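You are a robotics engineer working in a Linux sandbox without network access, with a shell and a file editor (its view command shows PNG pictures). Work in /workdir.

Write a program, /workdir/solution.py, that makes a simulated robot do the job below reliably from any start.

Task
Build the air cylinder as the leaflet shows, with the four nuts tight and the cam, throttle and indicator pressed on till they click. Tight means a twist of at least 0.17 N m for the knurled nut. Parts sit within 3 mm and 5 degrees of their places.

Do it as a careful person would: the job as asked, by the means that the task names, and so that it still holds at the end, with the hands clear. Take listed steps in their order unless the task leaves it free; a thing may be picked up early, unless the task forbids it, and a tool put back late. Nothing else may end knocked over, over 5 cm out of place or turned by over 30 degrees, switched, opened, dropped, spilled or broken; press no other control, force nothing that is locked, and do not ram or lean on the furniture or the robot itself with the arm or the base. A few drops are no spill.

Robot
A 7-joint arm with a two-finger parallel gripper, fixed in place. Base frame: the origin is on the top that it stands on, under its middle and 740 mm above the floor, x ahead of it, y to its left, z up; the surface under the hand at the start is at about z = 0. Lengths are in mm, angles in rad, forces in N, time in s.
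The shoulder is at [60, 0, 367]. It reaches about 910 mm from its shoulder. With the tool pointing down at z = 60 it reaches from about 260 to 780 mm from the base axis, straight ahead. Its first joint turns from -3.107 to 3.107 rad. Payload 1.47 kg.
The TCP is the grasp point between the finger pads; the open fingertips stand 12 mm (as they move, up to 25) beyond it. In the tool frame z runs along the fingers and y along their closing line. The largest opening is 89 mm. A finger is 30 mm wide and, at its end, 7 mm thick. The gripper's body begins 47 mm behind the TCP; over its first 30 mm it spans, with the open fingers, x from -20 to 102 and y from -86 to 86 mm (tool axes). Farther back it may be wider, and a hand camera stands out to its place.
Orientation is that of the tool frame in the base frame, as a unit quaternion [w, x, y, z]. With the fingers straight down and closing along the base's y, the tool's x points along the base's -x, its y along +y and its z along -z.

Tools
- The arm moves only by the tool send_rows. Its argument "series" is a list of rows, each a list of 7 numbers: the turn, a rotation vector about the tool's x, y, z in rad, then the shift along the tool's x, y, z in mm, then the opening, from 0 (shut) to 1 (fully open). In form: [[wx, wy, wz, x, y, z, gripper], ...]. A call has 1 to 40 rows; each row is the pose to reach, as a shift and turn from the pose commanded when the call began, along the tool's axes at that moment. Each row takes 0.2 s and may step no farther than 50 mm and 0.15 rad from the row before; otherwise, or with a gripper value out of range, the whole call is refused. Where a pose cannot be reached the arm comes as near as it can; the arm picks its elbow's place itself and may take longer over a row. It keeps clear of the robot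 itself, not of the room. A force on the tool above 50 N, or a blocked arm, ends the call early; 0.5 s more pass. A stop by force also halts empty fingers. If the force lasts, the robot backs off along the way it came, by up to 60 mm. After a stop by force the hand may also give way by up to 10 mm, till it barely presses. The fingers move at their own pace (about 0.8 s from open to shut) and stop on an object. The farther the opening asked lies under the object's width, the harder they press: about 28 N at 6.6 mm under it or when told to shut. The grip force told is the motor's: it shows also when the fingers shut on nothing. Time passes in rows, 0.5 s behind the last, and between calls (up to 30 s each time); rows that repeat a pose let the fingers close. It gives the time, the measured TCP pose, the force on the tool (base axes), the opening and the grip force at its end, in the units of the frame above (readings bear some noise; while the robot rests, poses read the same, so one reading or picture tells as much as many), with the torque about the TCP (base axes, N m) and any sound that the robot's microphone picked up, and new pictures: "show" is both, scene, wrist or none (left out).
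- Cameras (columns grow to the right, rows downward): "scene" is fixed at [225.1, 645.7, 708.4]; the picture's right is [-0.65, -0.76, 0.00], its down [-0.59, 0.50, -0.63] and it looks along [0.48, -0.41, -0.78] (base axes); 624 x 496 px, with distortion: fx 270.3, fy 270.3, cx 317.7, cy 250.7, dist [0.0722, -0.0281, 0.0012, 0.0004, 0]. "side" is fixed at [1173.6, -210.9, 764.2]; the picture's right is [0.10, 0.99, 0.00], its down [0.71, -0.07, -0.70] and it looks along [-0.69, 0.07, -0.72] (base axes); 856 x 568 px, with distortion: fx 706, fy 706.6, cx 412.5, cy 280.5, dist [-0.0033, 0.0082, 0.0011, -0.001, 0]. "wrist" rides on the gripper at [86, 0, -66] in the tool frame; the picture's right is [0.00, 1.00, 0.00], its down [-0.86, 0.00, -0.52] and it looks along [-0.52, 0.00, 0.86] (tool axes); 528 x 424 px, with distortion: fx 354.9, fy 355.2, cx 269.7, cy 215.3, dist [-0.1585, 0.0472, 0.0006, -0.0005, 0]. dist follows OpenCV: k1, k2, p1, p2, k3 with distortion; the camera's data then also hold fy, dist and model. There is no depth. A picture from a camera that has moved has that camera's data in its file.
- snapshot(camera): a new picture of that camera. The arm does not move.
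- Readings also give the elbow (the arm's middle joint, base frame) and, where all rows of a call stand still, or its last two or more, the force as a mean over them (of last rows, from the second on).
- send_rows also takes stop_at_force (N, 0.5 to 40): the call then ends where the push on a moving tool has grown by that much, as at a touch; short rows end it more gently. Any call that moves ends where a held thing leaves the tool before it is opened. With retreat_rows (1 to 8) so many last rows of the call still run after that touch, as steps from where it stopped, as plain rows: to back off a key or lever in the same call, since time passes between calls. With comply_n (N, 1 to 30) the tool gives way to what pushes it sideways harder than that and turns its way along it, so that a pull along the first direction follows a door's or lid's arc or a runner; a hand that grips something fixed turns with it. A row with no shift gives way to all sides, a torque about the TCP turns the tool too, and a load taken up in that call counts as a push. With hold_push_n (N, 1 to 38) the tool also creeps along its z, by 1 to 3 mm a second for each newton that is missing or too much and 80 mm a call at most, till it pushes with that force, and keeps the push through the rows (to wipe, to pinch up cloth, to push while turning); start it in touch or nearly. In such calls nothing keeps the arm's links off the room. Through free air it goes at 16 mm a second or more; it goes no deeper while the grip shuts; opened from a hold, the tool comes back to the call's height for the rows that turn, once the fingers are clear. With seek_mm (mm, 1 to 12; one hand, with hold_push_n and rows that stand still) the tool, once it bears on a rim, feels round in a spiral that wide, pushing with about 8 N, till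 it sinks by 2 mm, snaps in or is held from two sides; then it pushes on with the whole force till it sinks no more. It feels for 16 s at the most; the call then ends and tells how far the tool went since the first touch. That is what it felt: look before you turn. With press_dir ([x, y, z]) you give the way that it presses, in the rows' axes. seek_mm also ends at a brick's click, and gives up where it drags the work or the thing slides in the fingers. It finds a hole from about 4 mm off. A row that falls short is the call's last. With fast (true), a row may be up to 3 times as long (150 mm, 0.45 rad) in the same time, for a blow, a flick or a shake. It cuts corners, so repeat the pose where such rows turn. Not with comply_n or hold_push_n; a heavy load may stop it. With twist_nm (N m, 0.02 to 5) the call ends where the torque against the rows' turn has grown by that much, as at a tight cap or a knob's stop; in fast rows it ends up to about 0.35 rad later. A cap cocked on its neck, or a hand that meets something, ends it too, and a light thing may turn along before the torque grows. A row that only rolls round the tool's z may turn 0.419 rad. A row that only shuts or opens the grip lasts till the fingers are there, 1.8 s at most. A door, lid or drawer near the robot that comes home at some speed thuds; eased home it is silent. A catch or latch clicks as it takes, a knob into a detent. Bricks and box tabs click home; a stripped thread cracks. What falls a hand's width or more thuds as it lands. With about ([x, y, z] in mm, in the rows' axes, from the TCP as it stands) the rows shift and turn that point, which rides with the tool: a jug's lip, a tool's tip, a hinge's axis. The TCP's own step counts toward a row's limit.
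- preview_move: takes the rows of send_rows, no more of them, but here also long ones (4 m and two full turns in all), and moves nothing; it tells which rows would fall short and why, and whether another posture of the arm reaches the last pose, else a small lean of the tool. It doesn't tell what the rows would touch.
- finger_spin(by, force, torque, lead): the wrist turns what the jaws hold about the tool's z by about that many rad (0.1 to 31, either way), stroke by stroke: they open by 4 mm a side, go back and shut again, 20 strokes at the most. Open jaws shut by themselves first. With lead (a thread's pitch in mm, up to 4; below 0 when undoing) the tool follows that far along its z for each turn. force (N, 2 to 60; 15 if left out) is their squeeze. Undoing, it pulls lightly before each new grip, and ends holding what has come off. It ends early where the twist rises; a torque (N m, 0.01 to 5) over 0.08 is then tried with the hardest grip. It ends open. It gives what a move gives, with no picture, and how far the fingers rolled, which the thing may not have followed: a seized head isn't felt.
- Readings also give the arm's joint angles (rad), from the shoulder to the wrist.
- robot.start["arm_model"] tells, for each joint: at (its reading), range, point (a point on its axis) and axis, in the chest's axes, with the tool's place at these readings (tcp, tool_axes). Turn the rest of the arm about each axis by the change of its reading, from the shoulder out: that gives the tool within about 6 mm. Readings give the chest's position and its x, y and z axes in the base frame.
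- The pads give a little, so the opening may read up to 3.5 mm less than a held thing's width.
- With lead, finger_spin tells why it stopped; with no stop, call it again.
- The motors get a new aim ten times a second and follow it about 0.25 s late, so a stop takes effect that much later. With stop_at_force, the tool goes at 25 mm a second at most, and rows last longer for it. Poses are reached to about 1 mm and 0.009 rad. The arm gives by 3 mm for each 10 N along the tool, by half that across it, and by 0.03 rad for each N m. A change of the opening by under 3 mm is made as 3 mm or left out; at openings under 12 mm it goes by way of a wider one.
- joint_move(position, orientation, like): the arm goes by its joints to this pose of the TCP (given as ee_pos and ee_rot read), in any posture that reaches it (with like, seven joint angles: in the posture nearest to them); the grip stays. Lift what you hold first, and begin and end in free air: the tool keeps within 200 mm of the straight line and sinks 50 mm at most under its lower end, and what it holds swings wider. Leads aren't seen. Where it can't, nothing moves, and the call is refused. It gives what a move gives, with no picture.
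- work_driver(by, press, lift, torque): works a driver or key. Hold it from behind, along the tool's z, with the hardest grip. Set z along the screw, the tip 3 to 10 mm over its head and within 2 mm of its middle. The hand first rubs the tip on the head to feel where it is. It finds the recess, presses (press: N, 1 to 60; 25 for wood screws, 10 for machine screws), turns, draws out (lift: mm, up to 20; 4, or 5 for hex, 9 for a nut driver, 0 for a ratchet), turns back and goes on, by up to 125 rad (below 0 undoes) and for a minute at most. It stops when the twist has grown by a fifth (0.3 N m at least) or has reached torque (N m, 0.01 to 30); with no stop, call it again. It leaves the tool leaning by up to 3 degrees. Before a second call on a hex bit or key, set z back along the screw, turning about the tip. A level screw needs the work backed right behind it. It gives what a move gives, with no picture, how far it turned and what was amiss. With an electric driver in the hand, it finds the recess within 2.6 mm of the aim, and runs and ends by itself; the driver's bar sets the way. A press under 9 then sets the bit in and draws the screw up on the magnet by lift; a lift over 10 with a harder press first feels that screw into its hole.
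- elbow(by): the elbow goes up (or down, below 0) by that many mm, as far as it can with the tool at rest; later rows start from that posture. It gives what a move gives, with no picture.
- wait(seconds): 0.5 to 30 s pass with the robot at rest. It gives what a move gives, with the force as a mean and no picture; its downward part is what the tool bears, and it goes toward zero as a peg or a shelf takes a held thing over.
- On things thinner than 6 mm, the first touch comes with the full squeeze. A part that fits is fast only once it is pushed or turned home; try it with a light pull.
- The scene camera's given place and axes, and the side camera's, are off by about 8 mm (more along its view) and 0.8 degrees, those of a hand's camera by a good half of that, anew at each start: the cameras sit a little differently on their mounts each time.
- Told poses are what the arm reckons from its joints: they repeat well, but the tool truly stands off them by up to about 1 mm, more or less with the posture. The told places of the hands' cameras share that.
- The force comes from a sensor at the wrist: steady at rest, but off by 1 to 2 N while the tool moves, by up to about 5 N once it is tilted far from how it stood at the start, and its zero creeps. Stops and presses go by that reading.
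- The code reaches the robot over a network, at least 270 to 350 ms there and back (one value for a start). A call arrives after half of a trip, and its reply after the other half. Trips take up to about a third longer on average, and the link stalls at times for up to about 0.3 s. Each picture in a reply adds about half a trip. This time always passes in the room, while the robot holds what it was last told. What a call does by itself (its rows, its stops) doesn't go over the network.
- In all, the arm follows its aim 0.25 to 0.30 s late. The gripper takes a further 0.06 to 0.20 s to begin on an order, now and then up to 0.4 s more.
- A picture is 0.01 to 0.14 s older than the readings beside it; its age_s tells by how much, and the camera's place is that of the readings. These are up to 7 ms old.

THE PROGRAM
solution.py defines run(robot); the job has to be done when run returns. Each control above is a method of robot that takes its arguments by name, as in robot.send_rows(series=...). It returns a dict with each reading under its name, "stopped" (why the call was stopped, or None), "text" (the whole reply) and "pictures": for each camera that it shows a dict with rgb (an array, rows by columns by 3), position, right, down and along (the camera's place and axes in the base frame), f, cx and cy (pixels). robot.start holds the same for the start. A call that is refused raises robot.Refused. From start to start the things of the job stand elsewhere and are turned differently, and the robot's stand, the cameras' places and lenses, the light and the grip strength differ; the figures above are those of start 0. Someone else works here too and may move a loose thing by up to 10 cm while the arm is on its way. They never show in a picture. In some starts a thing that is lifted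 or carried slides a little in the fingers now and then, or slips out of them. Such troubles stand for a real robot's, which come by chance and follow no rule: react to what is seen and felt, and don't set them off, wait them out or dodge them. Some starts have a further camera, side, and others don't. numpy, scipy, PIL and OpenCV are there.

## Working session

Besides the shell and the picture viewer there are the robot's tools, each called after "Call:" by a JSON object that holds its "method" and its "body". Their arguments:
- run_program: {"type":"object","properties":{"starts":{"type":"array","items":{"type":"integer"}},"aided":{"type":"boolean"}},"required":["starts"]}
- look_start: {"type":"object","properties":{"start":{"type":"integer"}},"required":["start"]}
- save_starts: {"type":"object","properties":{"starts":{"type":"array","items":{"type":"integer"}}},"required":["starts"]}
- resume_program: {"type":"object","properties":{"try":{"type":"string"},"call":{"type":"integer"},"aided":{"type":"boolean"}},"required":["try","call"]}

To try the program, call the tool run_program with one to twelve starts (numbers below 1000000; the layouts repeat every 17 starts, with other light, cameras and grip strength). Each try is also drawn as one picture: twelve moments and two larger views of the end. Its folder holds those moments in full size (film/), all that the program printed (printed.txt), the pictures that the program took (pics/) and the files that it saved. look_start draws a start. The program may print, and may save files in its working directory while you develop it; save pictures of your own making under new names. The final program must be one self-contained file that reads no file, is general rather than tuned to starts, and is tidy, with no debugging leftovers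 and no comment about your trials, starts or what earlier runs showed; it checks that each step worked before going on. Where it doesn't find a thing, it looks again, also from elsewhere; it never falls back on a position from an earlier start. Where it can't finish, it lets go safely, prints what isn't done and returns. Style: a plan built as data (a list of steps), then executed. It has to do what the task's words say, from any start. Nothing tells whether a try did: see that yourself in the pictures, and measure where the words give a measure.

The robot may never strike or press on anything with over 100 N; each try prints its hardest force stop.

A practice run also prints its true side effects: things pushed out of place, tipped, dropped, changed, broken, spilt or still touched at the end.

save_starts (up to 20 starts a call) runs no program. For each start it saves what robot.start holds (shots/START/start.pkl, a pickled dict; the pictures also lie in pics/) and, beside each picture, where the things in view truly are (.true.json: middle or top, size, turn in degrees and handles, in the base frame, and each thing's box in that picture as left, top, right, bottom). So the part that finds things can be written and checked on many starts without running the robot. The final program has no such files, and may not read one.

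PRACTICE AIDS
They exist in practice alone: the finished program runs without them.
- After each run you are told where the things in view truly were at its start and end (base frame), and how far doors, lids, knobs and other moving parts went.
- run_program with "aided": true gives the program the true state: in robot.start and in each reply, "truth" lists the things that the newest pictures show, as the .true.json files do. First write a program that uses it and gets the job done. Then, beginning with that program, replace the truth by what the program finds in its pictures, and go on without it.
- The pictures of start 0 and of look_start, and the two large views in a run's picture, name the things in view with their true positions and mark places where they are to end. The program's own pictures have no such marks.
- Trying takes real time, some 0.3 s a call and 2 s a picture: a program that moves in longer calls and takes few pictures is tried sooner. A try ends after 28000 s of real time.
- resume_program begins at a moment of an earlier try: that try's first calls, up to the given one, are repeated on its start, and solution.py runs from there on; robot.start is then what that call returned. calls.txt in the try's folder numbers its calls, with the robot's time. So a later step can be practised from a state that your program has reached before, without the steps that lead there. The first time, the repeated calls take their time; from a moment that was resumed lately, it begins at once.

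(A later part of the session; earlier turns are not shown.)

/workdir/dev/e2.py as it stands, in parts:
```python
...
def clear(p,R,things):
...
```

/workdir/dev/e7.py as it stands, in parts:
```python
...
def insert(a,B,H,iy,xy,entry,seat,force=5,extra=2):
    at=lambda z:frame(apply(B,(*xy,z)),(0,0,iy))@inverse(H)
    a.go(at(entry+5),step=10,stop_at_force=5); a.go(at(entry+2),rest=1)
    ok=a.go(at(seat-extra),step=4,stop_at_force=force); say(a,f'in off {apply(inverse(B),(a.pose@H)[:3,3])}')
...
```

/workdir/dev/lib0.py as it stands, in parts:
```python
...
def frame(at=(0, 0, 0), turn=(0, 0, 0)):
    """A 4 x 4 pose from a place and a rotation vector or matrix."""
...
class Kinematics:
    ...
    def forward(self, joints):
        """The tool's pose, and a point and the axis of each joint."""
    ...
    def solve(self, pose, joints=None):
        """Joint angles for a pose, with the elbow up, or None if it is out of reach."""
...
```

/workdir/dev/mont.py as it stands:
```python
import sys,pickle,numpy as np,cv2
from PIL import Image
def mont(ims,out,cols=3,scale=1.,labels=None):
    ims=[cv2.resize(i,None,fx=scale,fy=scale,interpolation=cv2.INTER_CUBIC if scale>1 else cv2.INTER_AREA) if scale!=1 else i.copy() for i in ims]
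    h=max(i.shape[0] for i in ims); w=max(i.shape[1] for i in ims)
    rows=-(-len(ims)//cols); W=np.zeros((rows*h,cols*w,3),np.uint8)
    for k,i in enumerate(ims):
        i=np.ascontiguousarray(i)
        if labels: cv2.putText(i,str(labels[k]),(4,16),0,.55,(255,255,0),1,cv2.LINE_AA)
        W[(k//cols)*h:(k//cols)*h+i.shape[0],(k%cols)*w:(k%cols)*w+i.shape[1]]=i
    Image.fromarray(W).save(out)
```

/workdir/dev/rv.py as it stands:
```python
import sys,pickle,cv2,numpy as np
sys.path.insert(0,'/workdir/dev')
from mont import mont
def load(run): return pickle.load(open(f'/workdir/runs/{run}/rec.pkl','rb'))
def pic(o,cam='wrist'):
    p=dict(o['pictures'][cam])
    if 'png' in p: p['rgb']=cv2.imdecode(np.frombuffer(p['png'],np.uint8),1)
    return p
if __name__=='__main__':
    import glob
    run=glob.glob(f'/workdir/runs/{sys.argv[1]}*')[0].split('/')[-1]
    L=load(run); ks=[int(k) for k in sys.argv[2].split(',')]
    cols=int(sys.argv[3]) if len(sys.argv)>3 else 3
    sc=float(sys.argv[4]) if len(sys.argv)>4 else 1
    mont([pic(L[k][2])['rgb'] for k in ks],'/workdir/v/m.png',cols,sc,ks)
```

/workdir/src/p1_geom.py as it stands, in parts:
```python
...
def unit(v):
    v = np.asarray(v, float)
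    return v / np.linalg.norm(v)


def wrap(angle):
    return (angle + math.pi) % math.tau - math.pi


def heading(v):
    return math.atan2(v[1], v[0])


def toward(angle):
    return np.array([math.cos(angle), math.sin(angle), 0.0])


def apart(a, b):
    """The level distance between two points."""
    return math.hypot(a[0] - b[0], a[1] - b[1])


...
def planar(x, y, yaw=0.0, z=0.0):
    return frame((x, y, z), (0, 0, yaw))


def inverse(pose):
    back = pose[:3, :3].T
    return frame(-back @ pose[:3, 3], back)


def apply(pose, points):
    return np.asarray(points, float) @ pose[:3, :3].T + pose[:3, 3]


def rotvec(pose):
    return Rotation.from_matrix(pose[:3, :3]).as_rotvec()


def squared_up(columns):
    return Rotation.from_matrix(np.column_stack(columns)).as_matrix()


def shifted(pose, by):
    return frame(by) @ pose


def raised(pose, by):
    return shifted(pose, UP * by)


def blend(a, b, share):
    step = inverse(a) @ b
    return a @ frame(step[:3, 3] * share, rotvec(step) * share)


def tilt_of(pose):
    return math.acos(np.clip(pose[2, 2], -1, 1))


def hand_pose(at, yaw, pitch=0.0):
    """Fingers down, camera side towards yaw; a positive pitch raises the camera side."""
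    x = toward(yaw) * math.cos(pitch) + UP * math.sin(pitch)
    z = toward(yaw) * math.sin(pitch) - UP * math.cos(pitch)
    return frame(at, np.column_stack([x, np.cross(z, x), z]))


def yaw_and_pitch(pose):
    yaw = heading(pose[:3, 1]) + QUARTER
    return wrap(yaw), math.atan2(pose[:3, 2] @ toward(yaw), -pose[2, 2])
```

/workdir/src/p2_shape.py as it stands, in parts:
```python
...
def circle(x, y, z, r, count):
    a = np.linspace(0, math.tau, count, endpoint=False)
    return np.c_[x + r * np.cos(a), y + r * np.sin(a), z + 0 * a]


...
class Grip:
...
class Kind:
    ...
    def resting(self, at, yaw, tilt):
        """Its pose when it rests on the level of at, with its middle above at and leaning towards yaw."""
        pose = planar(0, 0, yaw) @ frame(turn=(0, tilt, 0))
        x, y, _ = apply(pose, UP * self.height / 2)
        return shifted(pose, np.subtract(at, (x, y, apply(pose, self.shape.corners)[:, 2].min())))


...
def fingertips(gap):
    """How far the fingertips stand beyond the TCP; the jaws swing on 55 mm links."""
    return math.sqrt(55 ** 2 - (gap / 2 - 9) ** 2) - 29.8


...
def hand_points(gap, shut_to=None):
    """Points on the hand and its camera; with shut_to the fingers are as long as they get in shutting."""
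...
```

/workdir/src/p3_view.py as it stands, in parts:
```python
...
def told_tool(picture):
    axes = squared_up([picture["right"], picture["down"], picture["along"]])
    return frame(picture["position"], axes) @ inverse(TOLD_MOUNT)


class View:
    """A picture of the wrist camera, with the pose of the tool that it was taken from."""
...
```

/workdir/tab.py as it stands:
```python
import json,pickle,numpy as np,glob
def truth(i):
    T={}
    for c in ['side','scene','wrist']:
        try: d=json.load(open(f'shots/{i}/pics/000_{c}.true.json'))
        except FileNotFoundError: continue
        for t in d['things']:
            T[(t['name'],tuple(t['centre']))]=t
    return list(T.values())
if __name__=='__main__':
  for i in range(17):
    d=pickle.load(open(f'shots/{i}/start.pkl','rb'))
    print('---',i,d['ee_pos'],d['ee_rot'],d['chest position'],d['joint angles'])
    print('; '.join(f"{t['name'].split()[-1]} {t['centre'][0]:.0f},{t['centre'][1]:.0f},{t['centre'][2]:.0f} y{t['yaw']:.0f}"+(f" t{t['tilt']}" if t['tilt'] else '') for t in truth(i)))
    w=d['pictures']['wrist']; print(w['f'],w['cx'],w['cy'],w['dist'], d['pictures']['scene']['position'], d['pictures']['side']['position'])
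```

```bash
cd /workdir; cat > dev/ikfit.py <<'E'
import sys; sys.path.insert(0,'/workdir/dev')
from lib0 import *
from rv import load
np.set_printoptions(precision=2,suppress=True,linewidth=200)
def pose(o):
    w,x,y,z=o['ee_rot']; return frame(o['ee_pos'],Rotation.from_quat([x,y,z,w]).as_matrix())
C=[]
for run in('014_start47','014_start35','014_start52','014_start18'):
    L=load(run); K=Kinematics(L[0][2]); prev=L[0][2]; seen=0
    for k,(n,kw,o) in enumerate(L[1:],1):
        if not isinstance(o,dict) or 'joint angles' not in o: continue
        if n=='send_rows' and not o['stopped']:
            q=np.array(prev['joint angles']); real=np.array(o['joint angles'])
            if np.abs(real-q).max()>.8 and np.abs(real[4])<2.8 and (k<130 or k>380 or k%18==0): C.append((K,q,[K.forward(q)[0]@frame(r[3:6],r[:3]) for r in kw['series']],real))
        prev=o
print(len(C))
def sim(K,q,Ps,ease,gain):
    for P in Ps:
        for it in range(2):
            tool,points,axes=K.forward(q)
            miss=np.r_[P[:3,3]-tool[:3,3],300*cv2.Rodrigues(P[:3,:3]@tool[:3,:3].T)[0][:,0]]
            J=np.c_[np.cross(axes,tool[:3,3]-points),300*axes].T*ease
            pull=-gain*(q-K.limits.mean(1))/ease*(it==0)
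            q=q+ease*(pull+J.T@np.linalg.solve(J@J.T+10*np.eye(6),miss-J@pull))
    return q
C=C[::2]
def res(x): return np.concatenate([sim(K,q,Ps,np.exp(np.r_[x[:6],0]),x[6])-r for K,q,Ps,r in C])
from scipy.optimize import least_squares
for x in(np.zeros(7),np.r_[0,0,np.log(.3),0,0,0,0]): print(np.abs(res(x)).mean(),np.abs(res(x)).max())
r=least_squares(res,np.zeros(7),loss='soft_l1',f_scale=.05,max_nfev=12); print(np.exp(r.x[:6]),r.x[6]*100,np.abs(r.fun).mean(),np.abs(r.fun).max())
E
time python dev/ikfit.py
```

```text
82
0.014801859997484313 0.24280722532746746
0.10247500869936377 0.774517234392031
[0.99 1.25 0.97 0.64 1.06 0.99] -0.0273990750136321 0.014630293502817983 0.23376316731795688
real	0m23.141s
user	0m23.105s
sys	0m0.157s
```

```bash
cd /workdir; cat > src/p5_arm.py <<'E'
# ---------------------------------------------------------------- the arm

class Trouble(Exception):
    """A step did not go as it should."""


class Kinematics:
    """Foretells the arm's posture; like the arm itself, it turns the joints as little as it can."""

    LINK = np.vstack([circle(0, 0, -58 * math.cos(a), 58 * math.sin(a), 10) for a in (0.3, 0.9, QUARTER)])

    def __init__(self, start):
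        model, chest = start["arm_model"], np.array(start["chest position"])
        self.zero, self.limits = np.array(model["at"]), np.array(model["range"]) + (0.07, -0.07)
        self.limits[3, 0] = 0.55  # short of a straight elbow
        self.points = np.array(model["point"]) + chest
        self.axes = np.array([unit(axis) for axis in model["axis"]])
        self.tool = frame(model["tcp"] + chest, squared_up(model["tool_axes"]))
        self.shoulder = self.points[1] * (1, 1, 0)

    def forward(self, joints):
        """The tool's pose, and a point and the axis of each joint."""
        turn, shift, points, axes = np.eye(3), np.zeros(3), [], []
        for point, axis, angle in zip(self.points, self.axes, joints - self.zero):
            points.append(turn @ point + shift)
            axes.append(turn @ axis)
            turn = turn @ cv2.Rodrigues(axis * angle)[0]
            shift = points[-1] - turn @ point
        return frame(shift, turn) @ self.tool, np.array(points), np.array(axes)

    def solve(self, pose, joints=None):
        """Joint angles for a pose, near the given ones or with the elbow up; None if out of reach."""
        if joints is None:
            swing = heading(apply(pose, -247 * UP) - self.shoulder)
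            joints = np.array([swing, 0.3, 0, 1.7, 0, 1.2, wrap(swing - yaw_and_pitch(pose)[0])])
        for _ in range(25):
            joints = np.clip(joints, *self.limits.T)
            tool, points, axes = self.forward(joints)
            miss = np.r_[pose[:3, 3] - tool[:3, 3], 300 * cv2.Rodrigues(pose[:3, :3] @ tool[:3, :3].T)[0][:, 0]]
            if np.abs(miss).max() < 0.3:
                return joints
            slopes = np.c_[np.cross(axes, tool[:3, 3] - points), 300 * axes].T
            step = slopes.T @ np.linalg.solve(slopes @ slopes.T + 20 * np.eye(6), miss)
            joints = joints + step * min(1, 0.5 / np.abs(step).max())
        return None

    def forearm(self, joints):
        """Points on the underside of the forearm and the wrist."""
        _, points, axes = self.forward(joints)
        middles = [points[5] - axes[4] * back for back in range(0, 300, 40)] + [points[6] - axes[6] * 97]
        return (np.array(middles)[:, None] + self.LINK).reshape(-1, 3)

    def polar(self, pose):
        """A hand pose as radius, azimuth, height, yaw from the azimuth, and pitch."""
        yaw, pitch = yaw_and_pitch(pose)
        azimuth = heading(pose[:3, 3] - self.shoulder)
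        return np.array([apart(pose[:3, 3], self.shoulder), azimuth, pose[2, 3], wrap(yaw - azimuth), pitch])

    def from_polar(self, polar):
        radius, azimuth, height, roll, pitch = polar
        return hand_pose(self.shoulder + radius * toward(azimuth) + height * UP, azimuth + roll, pitch)


class Arm:
    """Moves to poses in the base frame, and keeps the latest readings."""

    def __init__(self, robot):
        self.robot = robot
        self.kinematics = Kinematics(robot.start)
        self.mount = TOLD_MOUNT
        self.camera_offsets = []
        self.sounds = []
        self.opening = MAX_GAP
        self.read(robot.start)
        self.aim = self.pose

    def read(self, reply):
        w, x, y, z = reply["ee_rot"]
        self.pose = frame(reply["ee_pos"], Rotation.from_quat([x, y, z, w]).as_matrix())
        self.joints = np.array(reply["joint angles"])
        self.force = np.array(reply.get("mean force", reply["force"]))
        self.torque = reply["moment"][2]
        self.gap = reply["finger_gap"]
        self.stopped = reply["stopped"]
        self.sounds.append(reply.get("heard") or "")

    def follow(self, poses, opening=None, **options):
        """Pass through poses, one a row. True if nothing stopped the arm."""
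        if opening is not None:
            self.opening = min(opening, MAX_GAP)
        for first in range(0, len(poses), 40):
            steps = [inverse(self.aim) @ pose for pose in poses[first:first + 40]]
            rows = [[*rotvec(step).tolist(), *step[:3, 3].tolist(), self.opening / MAX_GAP] for step in steps]
            self.read(self.robot.send_rows(series=rows, **options))
            aim = self.aim @ steps[-1]
            aim = frame(aim[:3, 3], rotvec(aim))
            miss = inverse(aim) @ self.pose
            if self.stopped or np.linalg.norm(miss[:3, 3]) > 8 or np.linalg.norm(rotvec(miss)) > 0.08:
                self.aim = self.pose
                return False
            free = np.linalg.norm(self.force) < 2.5
            self.aim = blend(aim, self.pose, 0.3) if free else aim
        return True

    def go(self, pose, step=30.0, rest=0, **options):
        """Go straight to a pose."""
        way = inverse(self.aim) @ pose
        count = math.ceil(max(np.linalg.norm(way[:3, 3]) / step, np.linalg.norm(rotvec(way)) / 0.12, 1))
        return self.follow([blend(self.aim, pose, k / count) for k in range(1, count + 1)] + [pose] * rest, **options)

    def roll(self, angle, step=0.4, **options):
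        """Turn about the tool's own axis; a positive angle drives a right-hand thread in."""
        angles = np.linspace(0, angle, math.ceil(abs(angle) / step) + 1)
        return self.follow([self.aim @ planar(0, 0, a) for a in angles], **options)

    def jaws(self, opening):
        self.follow([self.aim] * 2, opening)

    def lift_elbow(self):
        if abs(self.joints[2]) > 0.3:
            self.read(self.robot.elbow(by=300))

    def look(self):
        picture = self.robot.snapshot(camera="wrist")["pictures"]["wrist"]
        tool = told_tool(picture)
        self.camera_offsets.append(self.pose[:3, 3] - tool[:3, 3])
        view = View(picture, shifted(tool, np.median(self.camera_offsets, axis=0)), self.gap)
        view.mount = self.mount
        return view


E
cat > src/p6_plan.py <<'E'
# ---------------------------------------------------------------- the table

class Terrain:
    """The height of what stands at each place of the table, all things widened by a margin."""

    CORNER, SIZE = np.array([-300, -1100]), (2200, 1500)

    def __init__(self, solids, margin):
        self.heights = np.zeros(self.SIZE, np.int16)
        hulls = [apply(pose, hull) for shape, pose in solids for hull in shape.hulls]
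        for hull in sorted(hulls, key=lambda points: points[:, 2].max()):
            outline = cv2.convexHull(np.rint(hull[:, :2] - self.CORNER).astype(np.int32))
            top = round(hull[:, 2].max())
            cv2.fillConvexPoly(self.heights, outline, top)
            cv2.polylines(self.heights, [outline], True, top, 2 * margin)

    def height(self, points):
        x, y = np.clip(np.rint(points[:, :2] - self.CORNER).astype(int), 0, np.array(self.SIZE[::-1]) - 1).T
        return self.heights[y, x]

    def depth(self, points):
        """How far the points would have to rise to be clear of everything."""
        return float((self.height(points) - points[:, 2]).max())


@dataclass(eq=False)
class Thing:
    name: str
    pose: np.ndarray

    @property
    def kind(self):
        return KINDS[self.name]

    @property
    def middle(self):
        return apply(self.pose, UP * self.kind.height / 2)


class Table:
    """What is known of the things on the table."""

    def __init__(self):
        self.fixtures = [(STAND, np.eye(4))]
        self.base = None
        self.built = []     # things with their poses in the frame of the base
        self.loose = []
        self.outline = None

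    def assembly(self, base):
        return [(BASE, base)] + [(thing.kind.shape, base @ thing.pose) for thing in self.built]

    def solids(self, without=None, assembly=True):
        loose = [(thing.kind.shape, thing.pose) for thing in self.loose if thing is not without]
        return self.fixtures + loose + (self.assembly(self.base) if assembly and self.base is not None else [])

    def inside(self, point):
        """How far a point is from the table's edge."""
        return cv2.pointPolygonTest(self.outline, (float(point[0]), float(point[1])), True)


# ---------------------------------------------------------------- planning moves

PAD_DEPTH = 12          # how far behind the fingertips a part is held, where there is room
SPARE_OPENING = 16
MAX_ROLL = 2.85         # of the hand's yaw from its azimuth


@dataclass
class Move:
    """One handling of a part: the hand takes it at pick and lets it go at place."""
    pick: np.ndarray
    width: float
    opening: float
    held: np.ndarray        # the part's pose in the tool's frame
    place: np.ndarray = None
    final: bool = False

    def points(self, kind):
        """Points on the hand and on the part in it."""
        return np.vstack([hand_points(self.width), apply(self.held, kind.shape.corners)])


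def placing(held, foot, yaw, lean=0.0):
    """The hand's pose that brings the held part's foot to a place, its axis leaning towards yaw."""
    hand = hand_pose((0, 0, 0), yaw, wrap(math.atan2(held[0, 2], -held[2, 2]) - lean))
    return shifted(hand, foot - (hand @ held)[:3, 3])


class Planner:
    """Finds grasps, places and routes that the arm can reach without touching anything."""

    def __init__(self, arm, table):
        self.arm, self.table, self.kinematics = arm, table, arm.kinematics

    def posture(self, pose, terrain, joints=None):
        """The joint angles at a pose, if it is in reach with the forearm clear."""
        joints = self.kinematics.solve(pose, joints)
        if joints is None or abs(joints[4]) > 2.3 or terrain.depth(self.kinematics.forearm(joints)) > -5:
            return None
        return joints

    def reachable(self, pose, terrain):
        return abs(self.kinematics.polar(pose)[3]) < MAX_ROLL and self.posture(pose, terrain) is not None

    def trace(self, poses, joints, terrain):
        """The joint angles after passing through poses, or None if the arm cannot follow them."""
        for pose in poses:
            before, joints = joints, self.posture(pose, terrain, joints)
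            if joints is None or np.abs(joints - before).max() > 0.7:
                return None
        return joints

    def course(self, stations, points, floor, step, terrain):
        """Poses that swing from station to station, no higher than it takes to clear the terrain."""
        def spaced(knots, length, angle):
            r, azimuth, z, roll, pitch = np.diff(knots, axis=0).T
            way = np.sqrt(r ** 2 + z ** 2 + (azimuth * np.maximum(knots[1:, 0], knots[:-1, 0])) ** 2)
            ends = np.r_[0, np.cumsum(np.maximum(way / length, np.hypot(azimuth + roll, pitch) / angle) + 1e-6)]
            at = np.linspace(0, ends[-1], math.ceil(ends[-1]) + 1)
            return np.column_stack([np.interp(at, ends, column) for column in knots.T])

        knots = [stations[0]]
        for a, b in itertools.pairwise(stations):
            leg = spaced(np.array([a, b]) * (1, 1, 0, 1, 1), 15, 0.08)
            leg[-1, 2] = b[2]
            knots.extend(leg[1:])
        knots = np.array(knots)
        heights = []
        for knot in knots:
            there = apply(self.kinematics.from_polar(knot), points)
            heights.append(knot[2] + max(terrain.depth(there) + 15, floor - there[:, 2].min(), 0))
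        far = np.abs(np.subtract.outer(range(len(knots)), range(len(knots))))
        knots[:, 2] = np.max(np.array(heights) - 25 * np.maximum(far - 1, 0), axis=1)
        return [self.kinematics.from_polar(knot) for knot in spaced(np.vstack([stations[0], knots]), step, 0.13)[1:]]

    def route(self, start, joints, goal, points, carried=None):
        """Poses from start to goal or to above it, and the joint angles at the end; None if there is no way."""
        terrain = Terrain(self.table.solids(without=carried), 18)
        floor, step = (25, 18) if carried else (100, 40)
        first, last = self.kinematics.polar(start), self.kinematics.polar(goal)
        out, back = (np.array([np.clip(r, 450, 560), azimuth, max(z, 260), roll, 0])
                     for r, azimuth, z, roll, _ in (first, last))
        for between in ([], [out], [back], [out, back]):
            poses = self.course([first, *between, last], points, floor, step, terrain)
            end = self.trace(poses, joints, terrain)
            if end is not None:
                return poses, end
        return None

    def workable(self, part, move):
        """Whether the arm can make a whole move from where it is."""
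        terrain = Terrain(self.table.solids(without=part, assembly=False), 5)
        pose, joints = self.arm.aim, self.arm.joints
        legs = [(move.pick, hand_points(MAX_GAP), None), (move.place, move.points(part.kind), part)]
        for goal, points, carried in legs:
            route = self.route(pose, joints, raised(goal, 30), points, carried)
            if route is None:
                return False
            pose, joints = goal, self.trace([blend(route[0][-1], goal, k / 4) for k in range(5)], route[1], terrain)
            if joints is None:
                return False
        return True

    def grasp(self, part, grip, yaw, pitch, skew, terrain, depth=None):
        """The grasp with this attitude, as deep as the terrain allows or as deep as asked; None if there is no room."""
        along = part.kind.height * abs(math.sin(skew))
        opening = min(round(grip.width + SPARE_OPENING + along), MAX_GAP)
        tip = fingertips(grip.width)
        hand = hand_pose((0, 0, 0), yaw + skew, pitch)
        corner = apply(hand, (-15 * np.clip(pitch / 0.3, -1, 1), 0, tip))
        inward = apply(hand, (0, 0, tip - (depth or PAD_DEPTH))) - corner
        station = apply(part.pose, UP * grip.station)
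        for contact in [inward[2]] if depth else np.arange(inward[2], 4.5, -1.0):
            pick = shifted(hand, station - corner - inward * contact / inward[2])
            short = terrain.depth(apply(pick, hand_points(opening, grip.width))) + 1.5
            if short <= 0:
                lined_up = frame(station) @ planar(0, 0, skew) @ frame(-station) @ part.pose
                return Move(pick, grip.width, opening, inverse(pick) @ lined_up)
            if contact - short < 4.5:
                break
        return None

    def attitudes(self, part, final):
        """The grips, yaws, pitches and skews that a part may be taken with, the plainest first."""
        azimuth, options = self.kinematics.polar(part.pose)[1], []
        lying = math.sin(tilt_of(part.pose)) > 0.2
        for rank, grip in enumerate(part.kind.grips):
            if lying:
                ways = [(heading(part.pose[:3, 2]) + turn, skew) for turn in (0, math.pi)
                        for skew in (0, 0.3, -0.3, 0.6, -0.6) if not (skew and (final or grip.square))]
            elif grip.square:
                ways = [(heading(part.pose[:3, 0]) + k * QUARTER, 0) for k in range(4)]
            else:
                ways = [(azimuth + roll, 0) for roll in np.linspace(-2.7, 2.7, 19)]
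            for (yaw, skew), pitch in itertools.product(ways, np.radians(np.arange(-45, 91, 7.5))):
                cost = abs(pitch) + 0.25 * abs(wrap(yaw - azimuth)) + 2 * abs(skew) + rank * (0.1 if lying else 0.5)
                options.append((cost, grip, yaw, pitch, skew))
        return [option[1:] for option in sorted(options, key=lambda option: option[0])]

    def grasps(self, part, final=False):
        """The reachable grasps of a part."""
        terrain = Terrain(self.table.solids(without=part) + [(part.kind.shape, part.pose)], 3)
        from_above = final and part.kind.tips is not None
        for grip, yaw, pitch, skew in self.attitudes(part, final):
            if from_above:
                if pitch or grip is not part.kind.grips[0] or tilt_of(part.pose) > 0.2:
                    continue
                move = self.grasp(part, Grip(part.kind.tips + 5, grip.width), yaw, 0, 0, terrain, depth=5)
            else:
                move = self.grasp(part, grip, yaw, pitch, skew, terrain)
            if move and self.reachable(move.pick, terrain):
                yield move

    def seatings(self, part, move, step):
        """The poses from which the hand can set the held part in its place."""
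        base = self.table.base
        foot = apply(base, (*step.at, step.seat))
        if part.kind.tips is None:
            terrain = Terrain(self.table.solids(without=part), 2)
            yaws = heading(-base[:3, 1]) + np.array(sorted(np.arange(-12, 12) * math.pi / 12, key=abs))
        else:  # the upright hand passes between the rods
            terrain = Terrain(self.table.solids(without=part, assembly=False), 5)
            azimuth = self.kinematics.polar(base)[1]
            yaws = sorted(heading(base[:3, 0]) + np.arange(4) * QUARTER, key=lambda yaw: abs(wrap(yaw - azimuth)))
        for yaw in yaws:
            place = placing(move.held, foot, yaw)
            points = apply(place, hand_points(move.width + 8, move.width))
            if terrain.depth(points) < 0 and self.reachable(place, terrain):
                yield place

    def free_spots(self, part):
        """Clear places well within reach, the nearest to the part and the base first."""
        terrain = Terrain(self.table.solids(without=part), 62)
        spots = np.array([self.kinematics.shoulder + radius * toward(azimuth)
                          for radius in range(380, 690, 30) for azimuth in np.arange(-1.5, 1.5, 0.06)])
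        spots = [spot for spot in spots[terrain.height(spots) == 0] if self.table.inside(spot) > 75]
        chosen = []
        for spot in sorted(spots, key=lambda spot: apart(spot, part.middle) + 0.5 * apart(spot, self.table.base[:3, 3])):
            if all(apart(spot, other) > 55 for other in chosen):
                chosen.append(spot)
        return chosen[:10]

    def restings(self, part, move, tilt, spots):
        """The poses from which the hand can leave the held part on the table at a tilt."""
        terrain = Terrain(self.table.solids(without=part), 8)
        for spot, roll, side in itertools.product(spots, sorted(np.arange(-2.5, 2.6, 0.5), key=abs), (1, -1)):
            yaw = heading(spot - self.kinematics.shoulder) + roll
            place = placing(move.held, part.kind.resting(spot, yaw, side * tilt)[:3, 3], yaw, side * tilt)
            if ((tilt or side > 0) and terrain.depth(apply(place, hand_points(move.opening, move.width))) < -1
                    and self.reachable(place, terrain)):
                yield place

    def moves(self, part, step, tilt=None):
        """The moves that bring a part to its place or, given a tilt, to a free spot of the table."""
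        spots = self.free_spots(part) if tilt is not None else None
        hopeless = set()
        for move in self.grasps(part, final=tilt is None):
            hold = tuple(move.held[[0, 2], 2:].round(1).ravel())
            if hold in hopeless:
                continue
            places = self.seatings(part, move, step) if tilt is None else self.restings(part, move, tilt, spots)
            place = None
            for place in places:
                yield Move(move.pick, move.width, move.opening, move.held, place, tilt is None)
            if place is None:
                hopeless.add(hold)

    def onward(self, part, step):
        """The moves that bring a part to its place, or stand it upright for that."""
        yield from itertools.islice(self.moves(part, step), 12)
        if part.kind.tips is not None:
            yield from itertools.islice(self.moves(part, step, 0.0), 200)

    def next_move(self, part, step):
        """The best move towards a part's place: straight there, or by way of the table to take it anew."""
        for move in self.onward(part, step):
            if self.workable(part, move):
                return move
        lying = math.radians(min(part.kind.tilts, key=lambda tilt: abs(tilt - 90)))
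        for move in itertools.islice(self.moves(part, step, lying), 60):
            before, part.pose = part.pose, move.place @ move.held
            helps = next(self.onward(part, step), None)
            part.pose = before
            if helps and self.workable(part, move):
                return move
        raise Trouble(f"there is no way to take the {part.name}")


E
cat > dev/tplan.py <<'E'
import sys,pickle,time,json
sys.path.insert(0,'/workdir')
exec(''.join(open(f'/workdir/src/{n}.py').read() for n in('p1_geom','p2_shape','p3_view','p5_arm','p6_plan')))
from tab import truth
np.set_printoptions(precision=2,suppress=True,linewidth=200)
@dataclass
class Step: name:str; at:tuple; seat:float
STEPS=[Step('barrel',AXIS,30),Step('piston',AXIS,35),Step('sleeve',AXIS,95),Step('spring',AXIS,76),Step('cap',AXIS,95)]+[Step('nut',r,120) for r in RODS]+[Step('bush',AXIS,116),Step('cam',AXIS,154),Step('throttle',THROTTLE_PORT,35),Step('indicator',INDICATOR_PORT,35)]
LEAF={8:(419,-250,180),12:(223,-363,135),13:(207,-513,138),16:(200,-480,135)}
class R: pass
def setup(s):
    r=R(); r.start=pickle.load(open(f'/workdir/shots/{s}/start.pkl','rb')); arm=Arm(r); tb=Table()
    arm.aim=hand_pose((420,0,400),0); arm.joints=arm.kinematics.solve(arm.aim)
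    T=truth(s); lf=LEAF.get(s)
    for t in T:
        n=t['name'].split()[-1]; x,y,_=t['centre']; yaw=math.radians(t['yaw'])
        if n=='base': tb.base=planar(x,y,yaw)@planar(0,15)
        elif n=='leaflet': lf=(x,y,t['yaw'])
        else: tb.loose.append(Thing(n,KINDS[n].resting((x,y,0),yaw,math.radians(t['tilt']))))
    tb.fixtures.append((LEAFLET,planar(lf[0],lf[1],math.radians(lf[2]))@planar(0,-96)))
    pts=np.array([t.middle[:2] for t in tb.loose]); pts=np.vstack([pts+100*toward(a)[:2] for a in np.arange(8)*math.pi/4])
    tb.outline=cv2.convexHull(pts.astype(np.float32))
    return arm,tb,Planner(arm,tb)
def do(arm,tb,pl,part,st):
    out=[]
    for k in range(5):
        t0=time.time()
        try: m=pl.next_move(part,st)
        except Trouble: out.append(f'FAIL at {part.middle} tilt {tilt_of(part.pose):.2f} ({time.time()-t0:.1f}s)'); break
        a,b=arm.kinematics.polar(m.pick),arm.kinematics.polar(m.place)
        out.append(f'[r{a[0]:.0f} psi{a[3]:.1f} p{math.degrees(a[4]):.0f} w{m.width} o{m.opening} -> r{b[0]:.0f} psi{b[3]:.1f} p{math.degrees(b[4]):.0f} {time.time()-t0:.1f}s]')
        arm.aim=raised(m.place,50); arm.joints=arm.kinematics.solve(arm.aim); part.pose=m.place@m.held
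        if m.final: break
    return out
if __name__=='__main__':
  for s in map(int,sys.argv[1:]):
    arm,tb,pl=setup(s); print('---',s)
    for st in STEPS:
        part=next(t for t in tb.loose if t.name==st.name); out=do(arm,tb,pl,part,st)
        if len(out)>1 or ' p0 ' not in out[0]: print('  ',st.name,*out)
        tb.loose.remove(part); tb.built.append(Thing(st.name,planar(*st.at,0,{'sleeve':51,'spring':51,'nut':114}.get(st.name,st.seat))))
E
time python dev/tplan.py 0 1 2 3 4 5 6 7 8 > /tmp/a.txt 2>&1 & python dev/tplan.py 9 10 11 12 13 14 15 16 > /tmp/b.txt 2>&1; wait; cat /tmp/a.txt /tmp/b.txt
```

```text
--- 0
   barrel [r801 psi0.0 p30 w47 o63 -> r524 psi0.0 p30 0.5s] [r530 psi0.0 p0 w47 o63 -> r558 psi-0.1 p0 0.0s]
   cap [r766 psi0.1 p15 w76 o88.9 -> r681 psi0.0 p15 0.1s] [r680 psi-0.0 p0 w76 o88.9 -> r558 psi-0.1 p0 0.0s]
   nut FAIL at [231.   64.    8.5] tilt 0.00 (27.3s)
--- 1
   nut [r484 psi-0.3 p7 w22 o38 -> r380 psi0.5 p7 0.1s] [r380 psi-0.6 p0 w22 o38 -> r521 psi-0.6 p0 0.0s]
--- 2
   bush [r825 psi0.0 p38 w22 o38 -> r673 psi-0.5 p38 0.6s] [r680 psi0.0 p0 w22 o38 -> r440 psi-0.3 p0 0.0s]
   indicator [r275 psi-0.2 p0 w16 o32 -> r374 psi0.0 p0 0.2s] [r369 psi0.0 p38 w16 o32 -> r451 psi1.1 p-52 0.1s]
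--- 3
   cam FAIL at [ 148.  -138.    11.5] tilt 0.00 (0.1s)
   throttle FAIL at [241.    29.     8.55] tilt 1.57 (8.4s)
--- 4
   piston [r797 psi0.0 p30 w10 o26 -> r673 psi0.0 p30 0.2s] [r680 psi0.0 p0 w10 o26 -> r447 psi0.0 p0 0.0s]
   sleeve [r800 psi0.0 p30 w20 o36 -> r677 psi0.0 p30 0.4s] [r680 psi0.0 p0 w20 o36 -> r447 psi0.0 p0 0.0s]
   cap [r763 psi0.8 p22 w76 o88.9 -> r681 psi0.0 p22 0.1s] [r680 psi0.0 p0 w76 o88.9 -> r447 psi0.0 p0 0.0s]
   nut FAIL at [ 200.  -130.     8.5] tilt 0.00 (13.5s)
   throttle [r202 psi1.7 p-30 w17 o33 -> r374 psi-1.1 p60 0.3s]
   indicator [r285 psi0.0 p0 w16 o32 -> r373 psi0.0 p0 0.2s] [r369 psi0.0 p38 w16 o32 -> r371 psi-2.2 p-52 0.1s]
--- 5
   barrel [r736 psi-0.0 p7 w47 o63 -> r679 psi0.0 p7 0.2s] [r680 psi0.0 p0 w47 o63 -> r433 psi0.1 p0 0.0s]
   nut [r167 psi0.0 p-15 w22 o38 -> r409 psi0.0 p-15 0.2s] [r410 psi0.0 p0 w22 o38 -> r408 psi0.1 p0 0.0s]
   throttle [r291 psi-1.3 p-15 w17 o33 -> r506 psi-2.0 p75 0.1s]
   indicator FAIL at [162.  18.   8.] tilt 1.57 (0.1s)
--- 6
   spring [r814 psi0.0 p30 w36 o52 -> r674 psi0.0 p30 0.4s] [r680 psi0.0 p0 w36 o52 -> r499 psi-0.7 p0 0.0s]
   cap [r738 psi-0.4 p7 w76 o88.9 -> r680 psi0.0 p7 0.1s] [r680 psi0.0 p0 w76 o88.9 -> r499 psi-0.7 p0 0.0s]
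--- 7
   cap [r824 psi0.3 p45 w76 o88.9 -> r678 psi-0.5 p45 0.4s] [r680 psi-0.5 p0 w76 o88.9 -> r424 psi0.0 p0 0.0s]
   nut FAIL at [ 201.  -144.     8.5] tilt 0.00 (13.2s)
   cam FAIL at [217.  -15.   11.5] tilt 0.00 (18.4s)
--- 8
   cap [r800 psi-0.3 p30 w76 o88.9 -> r680 psi0.0 p30 0.2s] [r680 psi0.0 p0 w76 o88.9 -> r411 psi-0.1 p0 0.0s]
   nut [r311 psi-1.2 p7 w22 o38 -> r380 psi0.0 p7 0.1s] [r380 psi0.0 p0 w22 o38 -> r388 psi-0.2 p0 0.0s]
   throttle [r269 psi-0.5 p0 w17 o33 -> r376 psi0.0 p0 0.2s] [r371 psi0.0 p38 w17 o33 -> r451 psi1.3 p-52 0.1s]
   indicator [r298 psi2.6 p-7 w16 o32 -> r397 psi-1.4 p83 0.3s]
--- 9
   barrel [r820 psi0.0 p30 w47 o63 -> r644 psi0.0 p30 0.5s] [r650 psi0.0 p0 w47 o63 -> r483 psi0.7 p0 0.0s]
   cap [r770 psi-0.4 p23 w76 o88.9 -> r681 psi0.0 p22 0.1s] [r680 psi0.0 p0 w76 o88.9 -> r483 psi0.7 p0 0.0s]
   throttle [r352 psi-1.8 p-7 w17 o33 -> r549 psi-1.8 p83 0.1s]
   indicator [r502 psi-0.2 p38 w16 o32 -> r537 psi0.8 p-52 0.2s]
--- 10
   barrel [r738 psi0.0 p7 w47 o63 -> r679 psi0.0 p7 0.2s] [r680 psi0.0 p0 w47 o63 -> r416 psi-0.6 p0 0.0s]
   cap [r774 psi0.2 p23 w76 o88.9 -> r681 psi0.0 p23 0.1s] [r680 psi0.0 p0 w76 o88.9 -> r416 psi-0.6 p0 0.0s]
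   nut FAIL at [248.   11.    8.5] tilt 0.00 (22.0s)
   bush [r797 psi0.0 p23 w22 o38 -> r675 psi0.0 p23 0.4s] [r680 psi0.0 p0 w22 o38 -> r416 psi-0.6 p0 0.0s]
   throttle [r459 psi-0.1 p0 w17 o33 -> r468 psi-1.0 p0 0.9s] [r464 psi-1.0 p45 w17 o33 -> r349 psi-2.3 p-45 0.3s]
   indicator [r252 psi-0.6 p0 w16 o32 -> r373 psi0.0 p0 0.3s] [r369 psi0.0 p38 w16 o32 -> r384 psi-2.5 p-52 0.1s]
--- 11
   piston [r734 psi-0.0 p30 w10 o26 -> r673 psi0.0 p30 0.2s] [r680 psi0.0 p0 w10 o26 -> r614 psi-0.2 p0 0.0s]
   sleeve [r783 psi0.0 p22 w20 o36 -> r679 psi0.0 p23 0.3s] [r680 psi0.0 p0 w20 o36 -> r614 psi-0.2 p0 0.0s]
   cap [r794 psi-0.1 p22 w76 o88.9 -> r681 psi0.0 p22 0.1s] [r680 psi0.0 p0 w76 o88.9 -> r614 psi-0.2 p0 0.0s]
   nut [r217 psi-0.6 p-7 w22 o38 -> r380 psi0.0 p-7 10.9s] [r380 psi0.0 p0 w22 o38 -> r582 psi-0.2 p0 0.0s]
   throttle [r402 psi1.1 p38 w17 o33 -> r581 psi-1.6 p-52 0.2s]
   indicator [r452 psi0.9 p38 w16 o32 -> r624 psi-1.6 p-52 0.2s]
--- 12
   piston [r783 psi0.0 p30 w10 o26 -> r643 psi-0.0 p30 0.2s] [r650 psi0.0 p0 w10 o26 -> r394 psi0.1 p0 0.0s]
   spring [r826 psi0.0 p38 w36 o52 -> r672 psi0.0 p38 0.6s] [r680 psi0.0 p0 w36 o52 -> r394 psi0.1 p0 0.0s]
   throttle [r448 psi-1.5 p0 w17 o33 -> r444 psi-0.5 p0 0.6s] [r448 psi2.7 p38 w17 o33 -> r311 psi-2.5 p-52 0.4s]
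   indicator [r375 psi0.4 p0 w16 o32 -> r386 psi-0.5 p0 1.2s] [r398 psi2.7 p60 w16 o32 -> r321 psi-2.4 p-30 0.3s]
--- 13
   throttle [r347 psi-1.4 p0 w17 o33 -> r384 psi0.5 p0 0.5s] [r388 psi0.5 p-37 w17 o33 -> r424 psi1.0 p52 0.3s]
   indicator [r349 psi0.2 p0 w16 o32 -> r374 psi0.0 p0 0.3s] [r369 psi0.0 p38 w16 o32 -> r461 psi-2.4 p-52 0.1s]
--- 14
   piston [r863 psi0.0 p52 w10 o26 -> r670 psi0.0 p52 3.2s] [r680 psi0.0 p0 w10 o26 -> r501 psi-0.2 p0 0.0s]
   nut [r206 psi-0.0 p-7 w22 o38 -> r380 psi0.0 p-7 15.1s] [r380 psi0.0 p0 w22 o38 -> r525 psi-0.1 p0 0.0s]
   bush [r735 psi0.0 p7 w22 o38 -> r678 psi0.0 p7 0.2s] [r680 psi0.0 p0 w22 o38 -> r501 psi-0.2 p0 0.0s]
   throttle [r401 psi0.1 p38 w17 o33 -> r543 psi1.3 p-52 0.1s]
   indicator [r257 psi-0.9 p0 w16 o32 -> r374 psi0.0 p0 0.2s] [r369 psi0.0 p38 w16 o32 -> r501 psi1.2 p-52 0.1s]
--- 15
   cap [r792 psi-0.0 p23 w76 o88.9 -> r681 psi0.0 p23 0.1s] [r680 psi0.0 p0 w76 o88.9 -> r467 psi-0.1 p0 0.0s]
   nut FAIL at [232.  -83.    8.5] tilt 0.00 (15.3s)
   cam [r379 psi-0.6 p15 w22 o38 -> r383 psi0.0 p15 0.1s] [r380 psi0.0 p0 w22 o38 -> r467 psi-0.1 p0 0.0s]
--- 16
   cap [r762 psi-0.8 p23 w76 o88.9 -> r681 psi0.0 p23 0.2s] [r680 psi0.0 p0 w76 o88.9 -> r514 psi-0.2 p0 0.0s]
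   nut FAIL at [196.   71.    8.5] tilt 0.00 (21.5s)
   nut FAIL at [264.  -74.    8.5] tilt 0.00 (18.2s)
   bush [r748 psi0.0 p15 w22 o38 -> r677 psi0.0 p15 0.2s] [r680 psi0.0 p0 w22 o38 -> r514 psi-0.2 p0 0.0s]
   throttle [r373 psi-1.6 p38 w17 o33 -> r582 psi-1.1 p-52 0.4s]
   indicator [r302 psi-1.5 p0 w16 o32 -> r380 psi-1.5 p0 2.3s] [r379 psi-1.5 p53 w16 o32 -> r593 psi0.8 p-38 0.5s]
real	1m32.504s
user	1m30.267s
sys	0m1.694s
```

```bash
cd /workdir; python - <<'E'
import pickle,numpy as np,sys
sys.path.insert(0,'dev')
from lib0 import *
from mont import mont
ims=[]
for s in (3,5,7,11,14,16,4,10):
    d=pickle.load(open(f'shots/{s}/start.pkl','rb')); p=d['pictures']['side']
    C=frame(p['position'],squared_up([p['right'],p['down'],p['along']])); Kk=np.array([[p['f'],0,p['cx']],[0,p['fy'],p['cy']],[0,0,1]])
    pr=lambda X:cv2.projectPoints(apply(inverse(C),X),np.zeros(3),np.zeros(3),Kk,np.array(p['dist'],float))[0][:,0]
    c=pr([(100,0,60)])[0]
    im=cv2.resize(p['rgb'],None,fx=1.5,fy=1.5,interpolation=cv2.INTER_CUBIC); im=(255*(im/255.)**.55).astype(np.uint8)
    for b in [(-135,135,-140,220,75,100)]:
        X=np.array([(x,y,z) for x in b[:2] for y in b[2:4] for z in b[4:]],float); u=(pr(X)*1.5).astype(int)
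        for i in range(8):
            for j in (1,2,4):
                if not i&j: cv2.line(im,tuple(u[i]),tuple(u[i|j]),(255,0,0),1)
    im=cv2.copyMakeBorder(im,500,500,500,500,cv2.BORDER_CONSTANT); x,y=np.clip((c*1.5).astype(int),0,[1284,852])+500
    ims.append(im[y-200:y+200,x-250:x+250])
mont(ims,'v/m.png',4,1,[3,5,7,11,14,16,4,10])
E
```

```text
(no output)
```

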